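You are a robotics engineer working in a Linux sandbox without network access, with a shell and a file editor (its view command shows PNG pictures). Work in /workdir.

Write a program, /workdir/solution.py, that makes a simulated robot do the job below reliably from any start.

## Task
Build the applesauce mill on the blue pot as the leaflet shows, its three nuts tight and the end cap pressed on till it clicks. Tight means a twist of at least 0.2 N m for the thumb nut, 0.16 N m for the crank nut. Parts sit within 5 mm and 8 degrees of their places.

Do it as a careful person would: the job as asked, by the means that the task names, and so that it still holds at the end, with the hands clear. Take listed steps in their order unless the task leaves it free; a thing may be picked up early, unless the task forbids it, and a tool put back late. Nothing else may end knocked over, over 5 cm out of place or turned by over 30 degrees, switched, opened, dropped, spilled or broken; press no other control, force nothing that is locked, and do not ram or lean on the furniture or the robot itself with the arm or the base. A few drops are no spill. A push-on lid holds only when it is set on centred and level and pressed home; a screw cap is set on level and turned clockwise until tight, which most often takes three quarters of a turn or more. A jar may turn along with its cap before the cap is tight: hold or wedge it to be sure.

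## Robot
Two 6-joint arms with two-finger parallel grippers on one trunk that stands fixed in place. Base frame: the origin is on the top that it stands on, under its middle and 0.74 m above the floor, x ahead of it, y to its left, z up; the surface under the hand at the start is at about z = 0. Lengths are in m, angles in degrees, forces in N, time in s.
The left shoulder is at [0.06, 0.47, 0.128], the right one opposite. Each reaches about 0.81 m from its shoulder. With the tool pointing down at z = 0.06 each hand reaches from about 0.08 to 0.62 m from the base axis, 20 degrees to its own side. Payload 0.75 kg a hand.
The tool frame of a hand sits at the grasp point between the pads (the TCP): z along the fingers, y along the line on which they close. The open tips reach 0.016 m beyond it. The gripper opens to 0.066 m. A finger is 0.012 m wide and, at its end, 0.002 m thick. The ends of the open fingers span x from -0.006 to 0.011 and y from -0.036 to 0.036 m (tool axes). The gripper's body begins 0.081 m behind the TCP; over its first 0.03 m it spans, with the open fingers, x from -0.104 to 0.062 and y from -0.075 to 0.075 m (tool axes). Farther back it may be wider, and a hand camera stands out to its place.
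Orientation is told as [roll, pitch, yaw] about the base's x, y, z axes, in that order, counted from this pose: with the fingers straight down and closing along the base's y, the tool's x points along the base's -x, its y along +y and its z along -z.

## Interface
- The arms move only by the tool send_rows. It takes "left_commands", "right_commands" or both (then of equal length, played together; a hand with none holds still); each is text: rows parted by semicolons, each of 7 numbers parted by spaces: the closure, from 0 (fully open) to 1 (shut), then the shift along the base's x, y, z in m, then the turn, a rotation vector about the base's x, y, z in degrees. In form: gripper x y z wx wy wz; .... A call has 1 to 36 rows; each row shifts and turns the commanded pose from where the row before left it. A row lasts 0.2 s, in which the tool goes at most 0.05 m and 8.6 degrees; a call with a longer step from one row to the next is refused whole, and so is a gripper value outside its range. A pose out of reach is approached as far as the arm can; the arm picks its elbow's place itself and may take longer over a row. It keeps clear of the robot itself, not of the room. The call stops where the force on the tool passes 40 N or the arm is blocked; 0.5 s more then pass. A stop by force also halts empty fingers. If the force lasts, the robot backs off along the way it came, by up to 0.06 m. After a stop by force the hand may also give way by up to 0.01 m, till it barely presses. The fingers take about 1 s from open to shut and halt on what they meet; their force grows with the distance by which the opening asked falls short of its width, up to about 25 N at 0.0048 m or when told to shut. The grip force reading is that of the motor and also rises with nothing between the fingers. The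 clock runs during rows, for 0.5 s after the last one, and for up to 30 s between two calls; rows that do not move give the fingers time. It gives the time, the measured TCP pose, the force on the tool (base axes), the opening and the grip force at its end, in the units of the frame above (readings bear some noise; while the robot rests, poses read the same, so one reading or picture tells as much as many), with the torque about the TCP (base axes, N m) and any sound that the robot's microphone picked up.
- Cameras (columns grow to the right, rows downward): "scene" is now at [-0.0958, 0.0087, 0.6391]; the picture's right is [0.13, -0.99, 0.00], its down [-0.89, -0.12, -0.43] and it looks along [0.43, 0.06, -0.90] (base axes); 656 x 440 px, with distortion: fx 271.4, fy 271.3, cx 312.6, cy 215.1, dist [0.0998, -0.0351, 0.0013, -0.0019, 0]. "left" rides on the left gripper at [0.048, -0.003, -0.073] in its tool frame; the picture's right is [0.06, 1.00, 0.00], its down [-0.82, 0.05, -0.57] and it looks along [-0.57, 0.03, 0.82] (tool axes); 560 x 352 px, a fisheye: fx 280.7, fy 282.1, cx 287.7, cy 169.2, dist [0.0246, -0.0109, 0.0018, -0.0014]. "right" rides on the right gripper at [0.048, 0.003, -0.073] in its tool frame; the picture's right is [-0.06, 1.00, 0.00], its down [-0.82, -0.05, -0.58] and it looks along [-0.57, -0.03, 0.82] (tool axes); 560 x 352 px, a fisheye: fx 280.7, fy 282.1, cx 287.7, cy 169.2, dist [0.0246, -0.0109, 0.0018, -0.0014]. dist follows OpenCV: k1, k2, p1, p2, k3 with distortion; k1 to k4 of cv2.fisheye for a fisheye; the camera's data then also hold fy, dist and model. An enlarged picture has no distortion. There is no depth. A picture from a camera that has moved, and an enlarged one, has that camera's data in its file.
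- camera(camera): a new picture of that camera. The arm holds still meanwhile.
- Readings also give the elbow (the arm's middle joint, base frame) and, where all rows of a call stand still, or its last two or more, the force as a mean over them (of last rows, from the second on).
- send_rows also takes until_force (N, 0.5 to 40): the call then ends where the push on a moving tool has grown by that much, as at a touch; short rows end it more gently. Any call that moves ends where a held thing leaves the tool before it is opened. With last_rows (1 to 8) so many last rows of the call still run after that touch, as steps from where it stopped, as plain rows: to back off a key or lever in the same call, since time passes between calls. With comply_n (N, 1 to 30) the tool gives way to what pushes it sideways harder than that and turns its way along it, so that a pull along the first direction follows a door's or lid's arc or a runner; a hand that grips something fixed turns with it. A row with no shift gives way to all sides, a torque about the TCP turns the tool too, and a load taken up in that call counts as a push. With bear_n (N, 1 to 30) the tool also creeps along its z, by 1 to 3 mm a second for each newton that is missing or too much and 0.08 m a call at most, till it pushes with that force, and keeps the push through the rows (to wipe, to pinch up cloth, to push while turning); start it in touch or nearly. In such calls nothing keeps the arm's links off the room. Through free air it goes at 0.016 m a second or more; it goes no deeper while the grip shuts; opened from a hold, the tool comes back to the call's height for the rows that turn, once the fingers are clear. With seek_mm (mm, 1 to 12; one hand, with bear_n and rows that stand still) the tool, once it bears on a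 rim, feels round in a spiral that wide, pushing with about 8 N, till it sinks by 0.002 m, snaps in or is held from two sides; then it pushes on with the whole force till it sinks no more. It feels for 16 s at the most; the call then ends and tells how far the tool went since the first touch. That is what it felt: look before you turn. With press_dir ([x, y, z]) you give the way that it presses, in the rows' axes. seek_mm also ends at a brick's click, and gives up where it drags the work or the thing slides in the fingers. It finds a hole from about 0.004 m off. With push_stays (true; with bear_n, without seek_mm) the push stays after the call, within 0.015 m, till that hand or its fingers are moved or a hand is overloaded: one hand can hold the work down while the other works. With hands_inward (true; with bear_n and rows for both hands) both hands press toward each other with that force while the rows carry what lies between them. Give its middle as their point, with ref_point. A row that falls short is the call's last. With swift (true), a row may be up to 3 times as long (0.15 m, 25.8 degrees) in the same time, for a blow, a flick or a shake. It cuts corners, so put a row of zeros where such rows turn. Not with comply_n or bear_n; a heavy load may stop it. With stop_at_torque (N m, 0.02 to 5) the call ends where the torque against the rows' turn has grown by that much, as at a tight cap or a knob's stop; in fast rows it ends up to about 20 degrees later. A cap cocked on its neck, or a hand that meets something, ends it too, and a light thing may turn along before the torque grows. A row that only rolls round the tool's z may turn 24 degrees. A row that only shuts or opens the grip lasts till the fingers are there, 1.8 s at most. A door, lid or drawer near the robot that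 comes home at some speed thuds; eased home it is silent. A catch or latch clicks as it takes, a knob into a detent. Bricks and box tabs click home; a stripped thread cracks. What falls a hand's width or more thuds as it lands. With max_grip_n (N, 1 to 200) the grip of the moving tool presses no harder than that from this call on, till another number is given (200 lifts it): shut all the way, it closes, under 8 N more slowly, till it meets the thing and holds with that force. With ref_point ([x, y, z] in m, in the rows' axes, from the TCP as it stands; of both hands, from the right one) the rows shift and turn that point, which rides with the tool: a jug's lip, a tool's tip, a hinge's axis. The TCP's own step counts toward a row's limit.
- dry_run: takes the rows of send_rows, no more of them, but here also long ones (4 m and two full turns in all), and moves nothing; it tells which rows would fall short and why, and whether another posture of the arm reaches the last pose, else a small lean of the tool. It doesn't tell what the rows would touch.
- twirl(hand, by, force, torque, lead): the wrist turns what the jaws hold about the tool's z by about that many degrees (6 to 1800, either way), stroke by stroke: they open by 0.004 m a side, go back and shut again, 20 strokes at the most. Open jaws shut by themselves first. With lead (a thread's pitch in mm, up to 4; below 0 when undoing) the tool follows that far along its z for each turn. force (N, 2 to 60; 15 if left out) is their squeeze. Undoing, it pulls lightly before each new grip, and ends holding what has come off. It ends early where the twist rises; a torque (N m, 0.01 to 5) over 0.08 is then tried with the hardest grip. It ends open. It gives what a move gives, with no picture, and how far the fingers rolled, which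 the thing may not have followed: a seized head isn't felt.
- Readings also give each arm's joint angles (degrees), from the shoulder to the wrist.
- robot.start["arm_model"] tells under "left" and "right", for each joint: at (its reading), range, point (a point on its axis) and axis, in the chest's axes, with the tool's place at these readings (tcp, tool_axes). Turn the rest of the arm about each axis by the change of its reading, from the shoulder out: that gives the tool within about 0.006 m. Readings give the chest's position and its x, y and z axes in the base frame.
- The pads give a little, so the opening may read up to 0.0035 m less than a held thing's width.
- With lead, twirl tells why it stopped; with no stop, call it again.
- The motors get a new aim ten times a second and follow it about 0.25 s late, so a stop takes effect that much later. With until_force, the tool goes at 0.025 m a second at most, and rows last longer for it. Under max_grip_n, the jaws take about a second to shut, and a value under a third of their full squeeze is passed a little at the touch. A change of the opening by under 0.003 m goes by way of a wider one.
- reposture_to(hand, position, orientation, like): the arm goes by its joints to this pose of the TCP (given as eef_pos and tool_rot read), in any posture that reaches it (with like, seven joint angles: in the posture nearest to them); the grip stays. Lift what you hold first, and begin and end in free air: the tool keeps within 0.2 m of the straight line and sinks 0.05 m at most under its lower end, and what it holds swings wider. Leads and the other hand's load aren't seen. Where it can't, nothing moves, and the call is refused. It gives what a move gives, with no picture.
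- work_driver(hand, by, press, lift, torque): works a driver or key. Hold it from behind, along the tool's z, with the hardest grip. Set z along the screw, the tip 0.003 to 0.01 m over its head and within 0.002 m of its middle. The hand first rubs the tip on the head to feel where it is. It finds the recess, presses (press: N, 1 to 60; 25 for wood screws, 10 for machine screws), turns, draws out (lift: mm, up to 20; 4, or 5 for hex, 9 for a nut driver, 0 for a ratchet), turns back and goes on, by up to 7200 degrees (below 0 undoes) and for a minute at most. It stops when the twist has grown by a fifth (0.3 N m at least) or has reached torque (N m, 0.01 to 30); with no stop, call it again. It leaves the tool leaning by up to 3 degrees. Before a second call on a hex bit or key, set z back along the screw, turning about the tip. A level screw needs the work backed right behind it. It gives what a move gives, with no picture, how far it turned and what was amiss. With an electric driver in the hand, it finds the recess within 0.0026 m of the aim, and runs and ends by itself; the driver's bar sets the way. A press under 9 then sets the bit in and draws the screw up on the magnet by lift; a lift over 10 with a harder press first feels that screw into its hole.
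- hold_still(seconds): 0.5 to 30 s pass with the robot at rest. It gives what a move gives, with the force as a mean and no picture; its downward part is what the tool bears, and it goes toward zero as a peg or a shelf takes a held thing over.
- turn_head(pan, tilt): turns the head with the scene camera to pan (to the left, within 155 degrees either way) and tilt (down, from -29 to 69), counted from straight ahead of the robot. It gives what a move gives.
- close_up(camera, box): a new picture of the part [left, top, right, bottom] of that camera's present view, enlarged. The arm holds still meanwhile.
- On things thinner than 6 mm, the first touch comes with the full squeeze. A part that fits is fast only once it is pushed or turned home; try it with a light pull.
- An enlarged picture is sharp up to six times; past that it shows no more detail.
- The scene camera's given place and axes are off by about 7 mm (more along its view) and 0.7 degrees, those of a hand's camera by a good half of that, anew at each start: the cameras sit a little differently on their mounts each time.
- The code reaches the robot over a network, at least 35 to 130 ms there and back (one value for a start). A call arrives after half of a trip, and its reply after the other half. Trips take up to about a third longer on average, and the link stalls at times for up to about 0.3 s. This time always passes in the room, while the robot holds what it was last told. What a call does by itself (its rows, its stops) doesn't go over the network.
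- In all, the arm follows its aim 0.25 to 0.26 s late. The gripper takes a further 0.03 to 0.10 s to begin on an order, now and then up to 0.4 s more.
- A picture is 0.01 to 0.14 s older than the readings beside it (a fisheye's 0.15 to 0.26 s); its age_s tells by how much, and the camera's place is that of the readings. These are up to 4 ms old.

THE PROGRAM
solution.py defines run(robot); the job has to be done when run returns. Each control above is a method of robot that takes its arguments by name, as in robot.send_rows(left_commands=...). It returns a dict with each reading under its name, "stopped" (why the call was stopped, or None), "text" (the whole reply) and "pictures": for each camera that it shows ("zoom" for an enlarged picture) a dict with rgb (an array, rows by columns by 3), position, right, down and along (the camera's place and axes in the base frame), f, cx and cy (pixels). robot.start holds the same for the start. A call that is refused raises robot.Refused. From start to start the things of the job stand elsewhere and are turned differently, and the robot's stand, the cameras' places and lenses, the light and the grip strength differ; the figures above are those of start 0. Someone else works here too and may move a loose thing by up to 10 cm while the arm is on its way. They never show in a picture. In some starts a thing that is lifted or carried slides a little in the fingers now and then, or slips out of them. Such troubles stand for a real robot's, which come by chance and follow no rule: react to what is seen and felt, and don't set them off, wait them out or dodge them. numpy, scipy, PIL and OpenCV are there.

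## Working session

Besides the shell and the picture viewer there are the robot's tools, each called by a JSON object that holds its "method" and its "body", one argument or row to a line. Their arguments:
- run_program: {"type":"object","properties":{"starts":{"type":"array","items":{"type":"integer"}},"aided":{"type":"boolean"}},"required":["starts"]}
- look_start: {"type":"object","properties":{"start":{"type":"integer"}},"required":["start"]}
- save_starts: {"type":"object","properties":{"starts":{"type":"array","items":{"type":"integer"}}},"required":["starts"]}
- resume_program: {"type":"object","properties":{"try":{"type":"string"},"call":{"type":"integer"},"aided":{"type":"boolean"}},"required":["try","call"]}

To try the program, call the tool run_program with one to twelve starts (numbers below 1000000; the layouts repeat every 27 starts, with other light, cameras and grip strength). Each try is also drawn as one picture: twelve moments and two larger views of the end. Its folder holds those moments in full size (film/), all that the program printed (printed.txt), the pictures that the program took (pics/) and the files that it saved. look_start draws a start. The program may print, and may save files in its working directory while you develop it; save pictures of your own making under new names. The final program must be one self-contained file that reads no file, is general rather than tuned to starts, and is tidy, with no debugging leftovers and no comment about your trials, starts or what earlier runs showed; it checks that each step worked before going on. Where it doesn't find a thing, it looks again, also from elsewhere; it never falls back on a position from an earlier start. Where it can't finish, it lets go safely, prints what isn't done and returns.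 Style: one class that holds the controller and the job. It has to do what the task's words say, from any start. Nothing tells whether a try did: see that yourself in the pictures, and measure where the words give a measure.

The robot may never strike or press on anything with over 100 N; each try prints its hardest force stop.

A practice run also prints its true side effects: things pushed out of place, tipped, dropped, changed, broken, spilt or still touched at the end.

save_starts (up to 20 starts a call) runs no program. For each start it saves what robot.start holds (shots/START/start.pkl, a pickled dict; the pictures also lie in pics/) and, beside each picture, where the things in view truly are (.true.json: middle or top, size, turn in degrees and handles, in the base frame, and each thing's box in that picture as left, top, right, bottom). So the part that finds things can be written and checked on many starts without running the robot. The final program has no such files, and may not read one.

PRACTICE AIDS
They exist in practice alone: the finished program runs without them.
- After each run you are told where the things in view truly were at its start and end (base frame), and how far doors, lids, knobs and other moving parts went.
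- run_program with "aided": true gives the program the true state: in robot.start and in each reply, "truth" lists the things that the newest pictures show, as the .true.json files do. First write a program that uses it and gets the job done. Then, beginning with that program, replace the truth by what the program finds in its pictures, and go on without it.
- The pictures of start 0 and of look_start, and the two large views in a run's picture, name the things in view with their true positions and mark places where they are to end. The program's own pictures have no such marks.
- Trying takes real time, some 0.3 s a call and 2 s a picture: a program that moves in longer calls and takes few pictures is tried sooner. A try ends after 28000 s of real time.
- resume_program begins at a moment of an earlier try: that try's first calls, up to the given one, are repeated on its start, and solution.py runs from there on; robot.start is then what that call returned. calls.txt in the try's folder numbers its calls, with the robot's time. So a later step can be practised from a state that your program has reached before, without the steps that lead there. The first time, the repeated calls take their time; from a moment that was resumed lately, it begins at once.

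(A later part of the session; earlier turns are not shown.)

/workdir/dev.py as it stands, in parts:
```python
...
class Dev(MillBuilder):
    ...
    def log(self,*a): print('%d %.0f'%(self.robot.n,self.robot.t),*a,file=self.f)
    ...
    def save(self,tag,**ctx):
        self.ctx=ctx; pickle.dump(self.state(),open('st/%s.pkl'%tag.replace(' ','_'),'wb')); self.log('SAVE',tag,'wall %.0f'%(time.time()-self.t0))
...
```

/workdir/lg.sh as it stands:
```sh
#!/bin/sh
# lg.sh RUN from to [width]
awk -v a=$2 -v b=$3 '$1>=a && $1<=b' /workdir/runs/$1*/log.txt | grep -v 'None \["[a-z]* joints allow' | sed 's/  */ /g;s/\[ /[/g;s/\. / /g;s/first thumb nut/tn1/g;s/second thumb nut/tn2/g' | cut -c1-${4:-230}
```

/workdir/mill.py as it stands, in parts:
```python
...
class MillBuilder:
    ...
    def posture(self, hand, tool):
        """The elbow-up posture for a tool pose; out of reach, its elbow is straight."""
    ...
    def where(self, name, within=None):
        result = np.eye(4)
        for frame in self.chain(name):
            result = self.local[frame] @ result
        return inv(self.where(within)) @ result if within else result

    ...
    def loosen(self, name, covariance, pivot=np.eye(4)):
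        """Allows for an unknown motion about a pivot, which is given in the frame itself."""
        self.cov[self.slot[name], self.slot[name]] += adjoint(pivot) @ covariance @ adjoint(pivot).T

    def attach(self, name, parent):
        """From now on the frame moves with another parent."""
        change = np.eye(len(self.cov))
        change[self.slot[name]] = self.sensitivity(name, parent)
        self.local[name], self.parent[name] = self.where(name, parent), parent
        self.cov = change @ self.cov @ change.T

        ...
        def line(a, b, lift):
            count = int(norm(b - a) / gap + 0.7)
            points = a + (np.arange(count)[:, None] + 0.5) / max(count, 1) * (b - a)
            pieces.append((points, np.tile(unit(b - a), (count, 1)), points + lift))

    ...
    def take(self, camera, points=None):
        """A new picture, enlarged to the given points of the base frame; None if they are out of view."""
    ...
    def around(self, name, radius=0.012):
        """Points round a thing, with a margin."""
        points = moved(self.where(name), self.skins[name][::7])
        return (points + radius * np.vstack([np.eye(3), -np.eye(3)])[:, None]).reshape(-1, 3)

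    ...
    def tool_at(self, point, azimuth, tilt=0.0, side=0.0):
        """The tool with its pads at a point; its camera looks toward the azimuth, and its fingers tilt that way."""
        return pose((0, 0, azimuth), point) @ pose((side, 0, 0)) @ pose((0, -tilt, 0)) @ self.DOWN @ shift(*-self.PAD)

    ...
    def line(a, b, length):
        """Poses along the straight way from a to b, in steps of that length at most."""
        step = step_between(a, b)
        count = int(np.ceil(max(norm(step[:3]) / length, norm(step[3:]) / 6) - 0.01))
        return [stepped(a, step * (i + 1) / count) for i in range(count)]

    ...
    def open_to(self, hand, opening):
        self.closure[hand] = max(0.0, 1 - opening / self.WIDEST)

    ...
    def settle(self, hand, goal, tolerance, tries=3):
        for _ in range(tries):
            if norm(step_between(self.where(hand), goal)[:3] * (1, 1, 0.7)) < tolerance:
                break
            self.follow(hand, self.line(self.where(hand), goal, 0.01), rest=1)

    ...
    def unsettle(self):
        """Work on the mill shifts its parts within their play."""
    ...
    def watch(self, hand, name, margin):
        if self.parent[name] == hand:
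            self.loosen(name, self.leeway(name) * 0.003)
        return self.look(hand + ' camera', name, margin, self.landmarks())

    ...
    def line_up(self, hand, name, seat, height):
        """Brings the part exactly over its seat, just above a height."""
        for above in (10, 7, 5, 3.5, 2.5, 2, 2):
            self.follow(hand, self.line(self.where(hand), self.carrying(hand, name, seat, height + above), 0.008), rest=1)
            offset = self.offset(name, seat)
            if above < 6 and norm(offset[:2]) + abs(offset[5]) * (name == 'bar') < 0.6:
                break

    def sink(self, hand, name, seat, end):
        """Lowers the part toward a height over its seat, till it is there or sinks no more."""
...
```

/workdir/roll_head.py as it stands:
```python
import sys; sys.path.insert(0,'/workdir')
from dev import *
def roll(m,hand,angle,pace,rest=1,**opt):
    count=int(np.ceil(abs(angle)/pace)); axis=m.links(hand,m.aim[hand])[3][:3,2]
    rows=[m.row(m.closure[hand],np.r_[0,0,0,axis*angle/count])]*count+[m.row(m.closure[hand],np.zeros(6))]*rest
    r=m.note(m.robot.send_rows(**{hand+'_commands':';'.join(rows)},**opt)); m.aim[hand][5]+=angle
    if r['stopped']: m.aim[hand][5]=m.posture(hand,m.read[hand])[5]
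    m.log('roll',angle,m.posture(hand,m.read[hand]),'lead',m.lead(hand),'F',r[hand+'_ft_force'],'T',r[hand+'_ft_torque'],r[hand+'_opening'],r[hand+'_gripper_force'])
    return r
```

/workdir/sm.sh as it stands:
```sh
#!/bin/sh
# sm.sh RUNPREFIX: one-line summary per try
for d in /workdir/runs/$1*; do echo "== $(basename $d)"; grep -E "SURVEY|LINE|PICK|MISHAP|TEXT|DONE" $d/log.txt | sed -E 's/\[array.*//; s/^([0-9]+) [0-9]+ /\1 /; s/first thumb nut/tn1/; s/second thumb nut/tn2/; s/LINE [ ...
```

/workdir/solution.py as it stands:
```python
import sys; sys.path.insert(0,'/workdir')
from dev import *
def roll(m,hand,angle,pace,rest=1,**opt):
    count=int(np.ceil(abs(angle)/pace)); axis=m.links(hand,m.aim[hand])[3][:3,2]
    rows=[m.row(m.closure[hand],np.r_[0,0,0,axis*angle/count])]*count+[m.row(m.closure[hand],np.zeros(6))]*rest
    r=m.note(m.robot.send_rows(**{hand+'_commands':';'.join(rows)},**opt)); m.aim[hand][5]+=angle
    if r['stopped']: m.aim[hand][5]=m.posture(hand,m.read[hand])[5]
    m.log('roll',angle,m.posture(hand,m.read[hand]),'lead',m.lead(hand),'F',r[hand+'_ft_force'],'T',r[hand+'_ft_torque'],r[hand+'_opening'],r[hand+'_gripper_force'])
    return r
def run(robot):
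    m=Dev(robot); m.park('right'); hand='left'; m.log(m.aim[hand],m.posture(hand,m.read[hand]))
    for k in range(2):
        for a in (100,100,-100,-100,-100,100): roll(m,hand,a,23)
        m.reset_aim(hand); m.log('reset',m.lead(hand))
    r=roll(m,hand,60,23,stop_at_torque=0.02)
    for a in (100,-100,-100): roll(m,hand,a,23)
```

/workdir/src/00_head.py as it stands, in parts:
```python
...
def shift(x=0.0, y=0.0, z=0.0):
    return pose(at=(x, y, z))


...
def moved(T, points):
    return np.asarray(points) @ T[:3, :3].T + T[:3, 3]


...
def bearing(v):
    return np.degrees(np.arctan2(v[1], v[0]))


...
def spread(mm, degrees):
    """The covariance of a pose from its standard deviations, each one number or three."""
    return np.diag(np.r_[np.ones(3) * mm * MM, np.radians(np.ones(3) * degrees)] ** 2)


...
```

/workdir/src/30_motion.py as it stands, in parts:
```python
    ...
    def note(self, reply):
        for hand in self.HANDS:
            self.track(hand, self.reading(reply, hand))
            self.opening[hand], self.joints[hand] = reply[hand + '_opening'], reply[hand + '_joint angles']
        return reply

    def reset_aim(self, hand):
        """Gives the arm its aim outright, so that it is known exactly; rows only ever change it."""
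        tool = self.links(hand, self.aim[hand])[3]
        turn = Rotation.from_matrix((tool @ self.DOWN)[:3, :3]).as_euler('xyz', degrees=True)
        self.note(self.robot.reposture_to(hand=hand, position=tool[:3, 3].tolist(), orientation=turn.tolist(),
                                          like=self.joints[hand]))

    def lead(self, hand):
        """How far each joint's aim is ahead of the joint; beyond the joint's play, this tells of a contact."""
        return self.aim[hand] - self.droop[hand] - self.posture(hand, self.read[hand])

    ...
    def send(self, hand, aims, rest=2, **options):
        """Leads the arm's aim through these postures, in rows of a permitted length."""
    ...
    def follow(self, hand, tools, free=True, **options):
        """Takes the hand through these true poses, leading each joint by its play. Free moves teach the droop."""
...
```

```bash
cd /workdir
cp roll_head.py solution.py; cat >> solution.py <<'EOF'
def run(robot):
    m=Dev(robot,'019_start121/st/sighted.pkl'); hand,n,seat=m.ctx['hand'],m.ctx['name'],m.ctx['seat']; m.note(robot.start)
    def tr():
        m.log([ (t['name'][:3],t['centre'],t['yaw'],t['tilt']) for t in m.robot.truth if t['name'] in('thumb nut','bridge bar','enamel pot') and t['centre'][2]>.02])
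    m.follow(hand,m.line(m.where(hand),shift(z=.02)@m.where(hand),.01)); m.droop[hand][:]=0; m.aim[hand]=m.posture(hand,m.read[hand]); m.reset_aim(hand)
    m.line_up(hand,n,seat,11); m.sink(hand,n,seat,7); m.watch(hand,n,.03); tr()
    q=lambda: m.aim[hand][5]
    for k in range(10):
        m.closure[hand]=1; m.send(hand,[m.posture(hand,m.read[hand])+m.droop[hand]],rest=1,max_grip_n=10)
        r=roll(m,hand,150-q(),15,stop_at_torque=0.1)
        m.open_to(hand,0.04); m.send(hand,[],rest=1)
        if k==0: m.attach(n,'bowl')
        roll(m,hand,(-60 if r['stopped'] else -150)-q(),23)
        z=m.local[n][2,3]; m.unsettle(); m.local[n][2,3]=z; m.loosen(n,spread((0,0,1.5),0)); m.loosen('bowl',spread(0,(0,0,2))); m.watch(hand,n,.03); tr()
        over=m.tool_at(moved(m.where('bowl'),m.local[n][:3,3]*(1,1,0)+(0,0,.089+.011)),bearing(-m.where(hand)[:,0]))@shift(m.PAD[0])
        m.settle(hand,over,0.001)
        if r['stopped']: break
    m.save('snug',hand=hand,name=n,seat=seat)
    m.closure[hand]=1; m.send(hand,[],rest=1,max_grip_n=200)
    for k in range(20):
        r=roll(m,hand,2 if k<12 else 6,1)
        if k%4==3: m.take('left camera',m.around(n,0.04)); tr()
EOF
```

```text
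(no output)
```

{"method": "resume_program", "body": {
  "try": "019_start121",
  "call": 387,
  "aided": true
}}

```text
start 121: the program ran to its end; ended at 734 s after 103 calls; force stops 0; side effects: none; picture: runs/023_start121/film.png
truly, at the start (base frame, m): enamel pot middle [0.257, 0.079, 0.04], turned -90.0 degrees; pot collar middle [0.266, -0.145, 0.009], turned -90.0 degrees; mill bowl middle [0.377, 0.357, 0.051], turned -89.0 degrees; sieve disc middle [0.13, 0.311, 0.011], turned -53.0 degrees; spindle middle [0.393, -0.315, 0.06], turned -82.0 degrees; sweep paddle middle [0.258, -0.33, 0.02], turned -66.0 degrees; spring middle [0.439, -0.417, 0.012], turned -63.0 degrees; thrust washer middle [0.263, 0.244, 0.004], turned -171.0 degrees; bridge bar middle [0.39, -0.162, 0.005], turned -93.0 degrees; bearing bush middle [0.099, 0.019, 0.009], turned 93.0 degrees; crank middle [0.418, 0.039, 0.025], turned 78.0 degrees; wooden grip middle [0.447, -0.184, 0.016], turned 34.0 degrees; thumb nut middle [0.237, 0.472, 0.007], turned -77.0 degrees; thumb nut middle [0.238, 0.364, 0.007], turned 134.0 degrees; crank nut middle [0.538, -0.217, 0.008], turned 96.0 degrees; end cap middle [0.467, -0.329, 0.008], turned -108.0 degrees
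truly, at the end (base frame, m): enamel pot middle [0.253, 0.073, 0.04], turned -93.0 degrees; pot collar middle [0.253, 0.073, 0.083], turned -70.0 degrees; mill bowl middle [0.253, 0.072, 0.125], turned -175.0 degrees; sieve disc middle [0.253, 0.073, 0.089], turned -80.0 degrees; spindle middle [0.252, 0.073, 0.139], turned -59.0 degrees; sweep paddle middle [0.252, 0.073, 0.102], turned 32.0 degrees; thrust washer middle [0.251, 0.072, 0.149], turned 86.0 degrees; bridge bar middle [0.253, 0.073, 0.158], turned 5.0 degrees; bearing bush middle [0.099, 0.019, 0.009], turned 93.0 degrees; crank middle [0.418, 0.039, 0.025], turned 78.0 degrees; wooden grip middle [0.447, -0.184, 0.016], turned 34.0 degrees; thumb nut middle [0.237, 0.472, 0.007], turned -77.0 degrees; thumb nut middle [0.343, 0.08, 0.17], turned 90.0 degrees; crank nut middle [0.538, -0.217, 0.008], turned 96.0 degrees; end cap middle [0.467, -0.329, 0.008], turned -108.0 degrees; yellow pop stick middle [0.28, -0.725, 0.047], turned -90.0 degrees
```

```bash
cd /workdir; ./lg.sh 023 388 999 200 | grep -v "PIC\|roll -" | sed -E 's/(roll [0-9]+)[.0-9]* \[.* ([-0-9.]+) *\] lead/\1 \2 lead/; s/ F \[[^]]*\]//'
```

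```text
388 561 mv l 2 err [0.3 -1 2.6] lead [0.2 0.6 -0.2 -0.1 0.1 -0 ] op 0.0232 off [1.3 -12.9 38.1 1.9 0.2 -0.3]
389 562 LINE tn1 11
390 564 mv l 3 err [0.5 0 -14.6] lead [0.2 -0.7 0.2 -0.1 -0.2 0.1] op 0.0232 off [0.4 0.5 6.3 2.3 0.3 0 ]
391 565 mv l 2 err [0.2 1.1 -1.1] lead [-0 -0.5 -0 0 0.1 0.1] op 0.0232 off [0.6 0.9 16.9 -0 0.2 0.2]
392 566 mv l 1 err [1.3 0 0.8] lead [-0.2 0.3 -0.4 0.1 0.2 -0.1] op 0.0232 off [1.2 -0.7 16.8 -0.5 -0.1 0.1]
393 567 mv l 1 err [-0.5 -0.4 1.6] lead [-0.1 0.7 0 0.1 0.2 -0.1] op 0.0232 off [-0.6 -0.2 16.1 -0.3 -0 -0.1]
394 568 mv l 1 err [-1.3 1 -1.8] lead [0.1 0.7 -0.2 0.1 0.1 -0.1] op 0.0232 off [-0.8 1.5 11.7 0.2 0.1 -0.1]
395 569 mv l 1 err [-0.3 1.7 -0.1] lead [0 0.7 -0.4 0.1 0 -0.1] op 0.0232 off [0.4 1.7 12.9 0.2 0.1 -0.1]
396 570 mv l 1 err [-0.1 1.3 -0 ] lead [-0.2 0.7 -0.4 0.1 -0.2 -0.1] op 0.0232 off [0.5 1.2 13 0.1 -0 -0.1]
397 571 mv l 2 err [-0.1 -0.1 2.8] lead [-0.1 0.9 0.7 -0.3 -0.4 -0 ] op 0.0232 off [-0.1 -0 10.7 -0.2 -0.2 -0 ]
398 572 mv l 2 err [0.1 0.4 2 ] lead [0.2 0.9 0.5 -0.3 -0.2 0.4] op 0.0232 off [0.3 0.2 7.7 -0.2 -0.2 0.3]
399 573 mv l 1 err [0.7 0.2 1.7] lead [0.1 0.8 0.6 -0.2 -0.2 0.4] op 0.0232 off [0.8 -0.2 5.7 -0.2 -0.1 0.3]
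400 573 off [0.55 -1.14 5.18 -0.25 -0.39 -0 ]
400 573 [('ena', [0.257, 0.079, 0.04], -90.0, 0), ('bri', [0.256, 0.083, 0.158], 25.0, 0), ('thu', [0.337, 0.121, 0.176], 111.0, 0)]
402 578 roll 151 149.5 lead [0.06 -0.03 0.06 -0.19 0.12 0.89] T [-0.01, 0.08, 0.05] 0.0236 10.6
405 583 off [0.31 -0.08 3.98 -0.03 0.08 -150.58]
405 583 [('ena', [0.257, 0.079, 0.04], -90.0, 0), ('bri', [0.256, 0.083, 0.158], 26.0, 0), ('thu', [0.336, 0.121, 0.176], -41.0, 0)]
407 590 roll 300 149.67 lead [0.06 0.06 -0.06 -0.12 0.15 0.72] T [-0.05, 0.04, 0.03] 0.0252 8.9
410 594 off [0.32 -0.34 3.43 -0 0.14 -150.58]
410 594 [('ena', [0.257, 0.079, 0.04], -90.0, 0), ('bri', [0.256, 0.083, 0.158], 25.0, 0), ('thu', [0.337, 0.12, 0.175], 20.0, 0)]
411 596 mv l 1 err [-0.9 -1 0.3] lead [0.2 0.7 -0.4 -0.1 0.2 0.1] op 0.0402 off [0.3 -0.3 3.4 -0 0.1 -150.6]
412 597 mv l 1 err [-0.7 0.1 1.3] lead [0.2 0.7 -0.4 -0 0.1 0.1] op 0.0402 off [0.3 -0.3 3.4 -0 0.1 -150.6]
413 598 mv l 1 err [0.9 -0.3 0.7] lead [0.1 0.6 -0.2 0.1 0.1 0.1] op 0.0402 off [0.3 -0.3 3.4 -0 0.1 -150.6]
415 604 roll 299 149.42 lead [-0.13 -0.08 0.37 -0.13 -0.4 0.4 ] T [0.32, 0.18, 0.02] 0.0236 9.8
418 609 off [0.17 0.04 2.88 0.02 0.06 -150.58]
418 609 [('ena', [0.257, 0.079, 0.04], -90.0, 0), ('bri', [0.257, 0.084, 0.158], 26.0, 0), ('thu', [0.337, 0.121, 0.174], 90.0, 0)]
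419 610 mv l 1 err [0.9 -0.3 -0.1] lead [0.1 -0.7 0.4 -0.1 -0.2 0.1] op 0.0396 off [0.2 0 2.9 0 0.1 -150.6]
421 616 roll 299 149.7 lead [-0.1 -0.06 -0.22 0.21 0.11 0.13] T [0.29, 0.17, 0.04] 0.025 8.8
424 620 off [0.03 0.02 2.09 0.03 0.03 -150.58]
424 620 [('ena', [0.257, 0.079, 0.04], -90.0, 0), ('bri', [0.257, 0.084, 0.158], 26.0, 0), ('thu', [0.338, 0.121, 0.173], 150.0, 0)]
425 622 mv l 1 err [-0.5 -0.4 -2.8] lead [0 -0.7 0.3 0.1 -0.1 0.1] op 0.04 off [0 0 2.1 0 0 -150.6]
426 623 mv l 1 err [-0 0 -2.5] lead [-0.2 -0.7 -0.2 0.1 -0.1 0.1] op 0.04 off [0 0 2.1 0 0 -150.6]
427 624 mv l 1 err [0.3 -0.4 -0.2] lead [-0.1 -0.7 -0.4 -0.1 0 0 ] op 0.04 off [0 0 2.1 0 0 -150.6]
429 630 roll 299 149.57 lead [-0 0 0.03 0.03 -0.01 0.13] T [0.3, 0.21, 0.03] 0.0252 8.9
432 634 off [0.09 -0.09 1.17 0.01 0.08 -150.58]
432 634 [('ena', [0.257, 0.079, 0.04], -90.0, 0), ('bri', [0.258, 0.083, 0.158], 25.0, 0), ('thu', [0.339, 0.121, 0.172], -148.0, 0)]
434 642 roll 299 149.38 lead [0.1 0.03 -0.02 0.08 0.15 0.32] T [-0.15, -0.2, 0.02] 0.0236 9.1
437 646 off [-0.02 -0.47 1.06 0.09 0.13 -150.58]
437 646 [('ena', [0.257, 0.079, 0.04], -90.0, 0), ('bri', [0.259, 0.083, 0.158], 25.0, 0), ('thu', [0.34, 0.12, 0.171], -87.0, 0)]
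438 648 mv l 1 err [0.5 -0.1 5.7] lead [0.2 0.7 0.1 -0.1 -0.1 0.1] op 0.0396 off [-0 -0.5 1.1 0.1 0.1 -150.6]
439 649 mv l 1 err [-0.2 0.7 0.2] lead [0.1 0.7 -0.2 -0.1 0.2 0.1] op 0.0396 off [-0 -0.5 1.1 0.1 0.1 -150.6]
441 655 roll 299 149.36 lead [-0.07 -0.19 0.1 0.27 -0.22 0.12] T [0.14, 0.13, 0.05] 0.0252 9.3
444 659 off [0.04 -0.39 -0.61 0.07 0.12 -150.58]
444 659 [('ena', [0.257, 0.079, 0.04], -90.0, 0), ('bri', [0.258, 0.083, 0.158], 25.0, 0), ('thu', [0.34, 0.121, 0.171], -26.0, 0)]
445 661 mv l 1 err [0.1 0.5 0.5] lead [-0.2 -0.5 -0.2 0.1 -0.2 -0.1] op 0.0402 off [0 -0.4 -0.6 0.1 0.1 -150.6]
447 670 roll 299 149.42 lead [-0.29 -0.08 0.2 -0.69 0.02 0.33] T [0.02, -0.12, -0.03] 0.0108 5.6
450 675 off [0 0 -0.61 -0 -0 -150.58]
450 675 [('ena', [0.253, 0.073, 0.04], -93.0, 0), ('bri', [0.254, 0.075, 0.158], 9.0, 0), ('thu', [0.343, 0.088, 0.17], 94.0, 0)]
451 676 mv l 1 err [-1.2 -0 -0.3] lead [-0.1 -0.7 0.4 -0 -0.2 0 ] op 0.0396 off [0 0 -0.6 -0 -0 -150.6]
452 677 mv l 1 err [0.3 0.2 -3.6] lead [0.2 -0.7 0.1 0 0.1 0.1] op 0.0396 off [0 0 -0.6 -0 -0 -150.6]
453 678 mv l 1 err [0.6 -0.3 -1.5] lead [0.2 -0.7 -0.4 -0.1 0.2 0.1] op 0.0396 off [0 0 -0.6 -0 -0 -150.6]
455 684 roll 300 149.46 lead [0.02 0.06 -0.16 -0.14 0.3 0.26] T [0.22, 0.23, 0.0] 0.0 19.9
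458 689 off [0 0 -0.61 -0 -0 -150.58]
458 689 [('ena', [0.253, 0.073, 0.04], -93.0, 0), ('bri', [0.253, 0.073, 0.158], 5.0, 0), ('thu', [0.343, 0.08, 0.17], 90.0, 0)]
459 691 mv l 1 err [0.2 -0.1 -0.7] lead [0.2 -0.4 -0.4 -0.1 0.2 0.1] op 0.04 off [0 0 -0.6 -0 -0 -150.6]
461 696 roll 299 149.62 lead [0.02 0.06 -0.21 0.07 0.3 0.05] T [-0.12, -0.03, 0.04] 0.0 20.2
464 701 off [0 0 -0.61 -0 -0 -150.58]
464 701 [('ena', [0.253, 0.073, 0.04], -93.0, 0), ('bri', [0.253, 0.073, 0.158], 5.0, 0), ('thu', [0.343, 0.08, 0.17], 90.0, 0)]
464 701 SAVE snug wall 225
466 704 roll 2 -148.38 lead [0.02 0.17 -0.33 0.05 0.29 0.05] T [0.1, 0.0, 0.01] 0.0 19.5
467 706 roll 2 -146.38 lead [0.01 0.13 -0.29 0.05 0.07 0.05] T [0.13, 0.01, 0.03] 0.0 19.7
468 707 roll 2 -144.41 lead [-0.06 0.16 -0.29 0.24 -0.07 0.08] T [-0.29, -0.12, 0.06] 0.0 19.5
469 708 roll 2 -142.42 lead [-0.05 0.19 -0.3 0.16 0.11 0.09] T [-0.25, -0.16, 0.07] 0.0 19.4
470 708 [('ena', [0.253, 0.073, 0.04], -93.0, 0), ('bri', [0.253, 0.073, 0.158], 5.0, 0), ('thu', [0.343, 0.08, 0.17], 90.0, 0)]
471 709 roll 2 -140.23 lead [-0.04 0.21 -0.28 0.27 0.13 -0.1 ] T [0.14, 0.0, 0.03] 0.0 19.7
472 710 roll 2 -138.48 lead [-0.01 0.19 -0.05 0.16 -0.09 0.15] T [-0.09, -0.04, 0.03] 0.0 19.6
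473 712 roll 2 -136.35 lead [-0.04 0.18 -0 0.21 -0.12 0.02] T [-0.12, -0.04, 0.03] 0.0 19.0
474 713 roll 2 -134.3 lead [-0.01 0.16 0.03 0.12 -0.14 -0.04] T [0.04, 0.08, 0.03] 0.0 19.3
475 713 [('ena', [0.253, 0.073, 0.04], -93.0, 0), ('bri', [0.253, 0.073, 0.158], 5.0, 0), ('thu', [0.343, 0.08, 0.17], 90.0, 0)]
476 714 roll 2 -132.29 lead [-0.01 0.23 -0.1 0.11 -0.01 -0.04] T [0.13, 0.2, -0.01] 0.0 19.3
477 715 roll 2 -130.49 lead [-0.03 0.2 -0.05 0.09 -0.08 0.16] T [0.01, 0.07, 0.03] 0.0 19.4
478 716 roll 2 -128.63 lead [0.01 0.21 -0.05 0.02 -0.06 0.3 ] T [-0.14, -0.04, 0.07] 0.0 19.4
479 718 roll 2 -126.5 lead [-0.03 0.18 0.01 0.09 -0.1 0.17] T [-0.16, -0.09, 0.02] 0.0 20.1
480 718 [('ena', [0.253, 0.073, 0.04], -93.0, 0), ('bri', [0.253, 0.073, 0.158], 5.0, 0), ('thu', [0.343, 0.08, 0.17], 90.0, 0)]
481 720 roll 6 -120.33 lead [-0.02 0.22 -0 0.07 -0.07 -0 ] T [-0.1, 0.02, 0.05] 0.0 18.9
482 722 roll 6 -114.38 lead [0.02 0.23 0 0.01 -0.05 0.05] T [0.0, 0.05, 0.01] 0.0 19.7
483 724 roll 6 -108.31 lead [0.03 0.22 0.01 0.01 0.01 -0.02] T [-0.15, -0.04, 0.04] 0.0 19.5
484 726 roll 6 -102.53 lead [0.03 0.18 0.15 0.11 -0.3 0.2 ] T [-0.17, -0.04, 0.05] 0.0 19.5
485 726 [('ena', [0.253, 0.073, 0.04], -93.0, 0), ('bri', [0.253, 0.073, 0.158], 5.0, 0), ('thu', [0.343, 0.08, 0.17], 90.0, 0)]
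486 728 roll 6 -96.32 lead [0.01 0.2 0.14 0.1 -0.25 -0.01] T [0.02, 0.13, 0.01] 0.0 19.1
487 730 roll 6 -90.21 lead [-0.02 0.17 0.19 0.14 -0.3 -0.12] T [0.02, 0.07, 0.0] 0.0 19.9
488 732 roll 6 -84.31 lead [-0.02 0.2 0.14 0.12 -0.19 -0.02] T [-0.01, 0.01, 0.01] 0.0 19.4
489 734 roll 6 -78.11 lead [-0.03 0.17 0.18 0.26 -0.22 -0.22] T [0.08, 0.14, 0.04] 0.0 19.7
490 734 [('ena', [0.253, 0.073, 0.04], -93.0, 0), ('bri', [0.253, 0.073, 0.158], 5.0, 0), ('thu', [0.343, 0.08, 0.17], 90.0, 0)]
```

```bash
cd /workdir && python3 - <<'EOF'
s=open('solution.py').read()
s=s.replace("for k in range(10):","for k in range(7):")
s=s[:s.index("    for k in range(20):")]+"""    roll(m,hand,150,15); step=8
    for k in range(45):
        r=roll(m,hand,step,4)
        if m.lead(hand)[5]>0.7: step=2
        if step==2 and k%4==3: m.take('left camera',m.around(n,0.04)); tr()
"""
open('solution.py','w').write(s)
EOF
```

```text
(no output)
```

{"method": "resume_program", "body": {
  "try": "019_start121",
  "call": 387,
  "aided": true
}}

```text
start 121: the program ran to its end; ended at 717 s after 113 calls; force stops 0; side effects: mill nut is still touched; mill nut does not stay where it was left; mill paddle does not stay where it was left; mill bowl does not stay where it was left; mill spring does not stay where it was left; mill washer does not stay where it was left; picture: runs/024_start121/film.png
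truly, at the start (base frame, m): enamel pot middle [0.257, 0.079, 0.04], turned -90.0 degrees; pot collar middle [0.266, -0.145, 0.009], turned -90.0 degrees; mill bowl middle [0.377, 0.357, 0.051], turned -89.0 degrees; sieve disc middle [0.13, 0.311, 0.011], turned -53.0 degrees; spindle middle [0.393, -0.315, 0.06], turned -82.0 degrees; sweep paddle middle [0.258, -0.33, 0.02], turned -66.0 degrees; spring middle [0.439, -0.417, 0.012], turned -63.0 degrees; thrust washer middle [0.263, 0.244, 0.004], turned -171.0 degrees; bridge bar middle [0.39, -0.162, 0.005], turned -93.0 degrees; bearing bush middle [0.099, 0.019, 0.009], turned 93.0 degrees; crank middle [0.418, 0.039, 0.025], turned 78.0 degrees; wooden grip middle [0.447, -0.184, 0.016], turned 34.0 degrees; thumb nut middle [0.237, 0.472, 0.007], turned -77.0 degrees; thumb nut middle [0.238, 0.364, 0.007], turned 134.0 degrees; crank nut middle [0.538, -0.217, 0.008], turned 96.0 degrees; end cap middle [0.467, -0.329, 0.008], turned -108.0 degrees
truly, at the end (base frame, m): enamel pot middle [0.256, 0.08, 0.04], turned -90.0 degrees; pot collar middle [0.255, 0.082, 0.083], turned -62.0 degrees; mill bowl middle [0.252, 0.082, 0.126], turned -146.0 degrees; sieve disc middle [0.253, 0.084, 0.091], turned -50.0 degrees; spindle middle [0.251, 0.084, 0.141], turned -28.0 degrees; sweep paddle middle [0.253, 0.084, 0.104], turned 62.0 degrees; thrust washer middle [0.251, 0.083, 0.15], turned 115.0 degrees; bridge bar middle [0.251, 0.083, 0.16], turned 34.0 degrees; bearing bush middle [0.099, 0.019, 0.009], turned 93.0 degrees; crank middle [0.418, 0.039, 0.025], turned 78.0 degrees; wooden grip middle [0.447, -0.184, 0.016], turned 34.0 degrees; thumb nut middle [0.237, 0.472, 0.007], turned -77.0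 degrees; thumb nut middle [0.325, 0.133, 0.174], turned 94.0 degrees; crank nut middle [0.538, -0.217, 0.008], turned 96.0 degrees; end cap middle [0.467, -0.329, 0.008], turned -108.0 degrees; yellow pop stick middle [0.28, -0.725, 0.047], turned -90.0 degrees
```

```bash
cd /workdir; ./lg.sh 024 388 999 200 | sed -n '/snug/,$p' | grep -v "PIC\|roll -" | sed -E 's/(roll [0-9]+)[.0-9]* \[.* ([-0-9.]+) *\] lead \[.* ([-0-9.]+) *\] F \[[^]]*\] T \[.*, /\1 \2 lead \3 T /'
```

```text
444 666 SAVE snug wall 167
446 670 roll 150 0.23 lead 0.21 T 0.04] 0.0248 25.2
447 671 roll 8 7.92 lead 0.52 T 0.11] 0.0248 25.0
448 672 roll 8 16 lead 0.44 T 0.05] 0.0248 25.3
449 673 roll 8 24.3 lead 0.13 T 0.05] 0.0248 25.0
450 674 roll 8 32.2 lead 0.24 T 0.05] 0.0248 24.9
451 676 roll 8 40.1 lead 0.34 T 0.03] 0.0248 24.8
452 677 roll 8 48.08 lead 0.35 T 0.09] 0.0248 25.3
453 678 roll 8 56.11 lead 0.33 T 0.1] 0.0248 24.6
454 679 roll 8 63.76 lead 0.68 T 0.07] 0.0248 25.0
455 680 roll 8 72.3 lead 0.13 T -0.02] 0.024 25.1
456 682 roll 8 79.89 lead 0.55 T 0.17] 0.0232 24.9
457 683 roll 8 87.49 lead 0.94 T 0.2] 0.0232 25.3
458 684 roll 2 89.64 lead 0.8 T 0.23] 0.0232 24.9
459 684 [('ena', [0.257, 0.079, 0.04], -90.0, 0), ('bri', [0.255, 0.084, 0.158], 29.0, 0), ('thu', [0.334, 0.126, 0.171], 108.0, 0)]
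460 685 roll 2 91.21 lead 1.23 T 0.24] 0.0232 25.0
461 686 roll 2 93.08 lead 1.36 T 0.3] 0.0232 24.5
462 687 roll 2 95.1 lead 1.34 T 0.3] 0.0232 24.8
463 688 roll 2 97.02 lead 1.42 T 0.27] 0.0232 25.0
464 688 [('ena', [0.257, 0.079, 0.04], -90.0, 0), ('bri', [0.254, 0.084, 0.159], 28.0, 1), ('thu', [0.333, 0.126, 0.171], 104.0, 1)]
465 689 roll 2 98.89 lead 1.55 T 0.33] 0.0232 24.7
466 690 roll 2 101.2 lead 1.24 T 0.32] 0.0234 25.3
467 691 roll 2 102.9 lead 1.54 T 0.28] 0.0234 25.3
468 692 roll 2 105.01 lead 1.43 T 0.31] 0.0236 24.7
469 692 [('ena', [0.256, 0.08, 0.04], -90.0, 0), ('bri', [0.253, 0.085, 0.159], 28.0, 1), ('thu', [0.333, 0.126, 0.172], 101.0, 1)]
470 693 roll 2 107.34 lead 1.09 T 0.3] 0.0236 25.1
471 694 roll 2 109.17 lead 1.27 T 0.3] 0.0236 24.7
472 695 roll 2 111.84 lead 0.6 T 0.14] 0.0234 25.4
473 696 roll 2 113.06 lead 1.38 T 0.41] 0.0232 24.9
474 696 [('ena', [0.256, 0.08, 0.04], -90.0, 0), ('bri', [0.253, 0.084, 0.159], 29.0, 1), ('thu', [0.331, 0.126, 0.173], 101.0, 1)]
475 697 roll 2 115.01 lead 1.43 T 0.36] 0.0232 25.5
476 698 roll 2 117.28 lead 1.16 T 0.35] 0.0234 25.2
477 699 roll 2 118.7 lead 1.73 T 0.46] 0.0232 24.5
478 700 roll 2 120.71 lead 1.73 T 0.47] 0.0232 24.9
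479 700 [('ena', [0.256, 0.08, 0.04], -90.0, 0), ('bri', [0.252, 0.085, 0.16], 27.0, 2), ('thu', [0.331, 0.125, 0.173], 95.0, 2)]
480 701 roll 2 123.59 lead 0.85 T 0.18] 0.0228 25.1
481 702 roll 2 125.44 lead 0.99 T 0.22] 0.0224 24.8
482 703 roll 2 127.35 lead 1.09 T 0.21] 0.0224 25.5
483 704 roll 2 129.2 lead 1.23 T 0.26] 0.022 24.3
484 704 [('ena', [0.256, 0.08, 0.04], -90.0, 0), ('bri', [0.251, 0.086, 0.16], 28.0, 2), ('thu', [0.33, 0.127, 0.174], 94.0, 2)]
485 705 roll 2 131.32 lead 1.11 T 0.23] 0.0216 24.8
486 706 roll 2 133.28 lead 1.16 T 0.22] 0.0214 25.3
487 707 roll 2 135.46 lead 0.98 T 0.21] 0.0212 24.6
488 708 roll 2 137.33 lead 1.1 T 0.22] 0.0212 24.9
489 708 [('ena', [0.256, 0.08, 0.04], -90.0, 0), ('bri', [0.251, 0.086, 0.161], 28.0, 3), ('thu', [0.33, 0.128, 0.174], 94.0, 3)]
490 709 roll 2 139.47 lead 0.97 T 0.3] 0.021 25.6
491 710 roll 2 141.69 lead 0.75 T 0.21] 0.0206 25.0
492 711 roll 2 142.59 lead 1.85 T 0.44] 0.0206 24.9
493 712 roll 2 144.07 lead 2.36 T 0.55] 0.0204 24.7
494 712 [('ena', [0.256, 0.08, 0.04], -90.0, 0), ('bri', [0.25, 0.087, 0.161], 28.0, 3), ('thu', [0.329, 0.129, 0.175], 93.0, 3)]
495 713 roll 2 146.08 lead 2.35 T 0.58] 0.0206 24.4
496 714 roll 2 147.93 lead 2.51 T 0.62] 0.0206 25.2
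497 715 roll 2 149.77 lead 2.66 T 0.63] 0.0206 24.9
498 716 roll 2 151.46 lead 2.97 T 0.63] 0.0206 25.0
499 716 [('ena', [0.256, 0.08, 0.04], -90.0, 0), ('bri', [0.25, 0.088, 0.162], 28.0, 4), ('thu', [0.329, 0.129, 0.175], 87.0, 4)]
500 717 roll 2 156.02 lead 0.42 T 0.09] 0.0104 24.7
```

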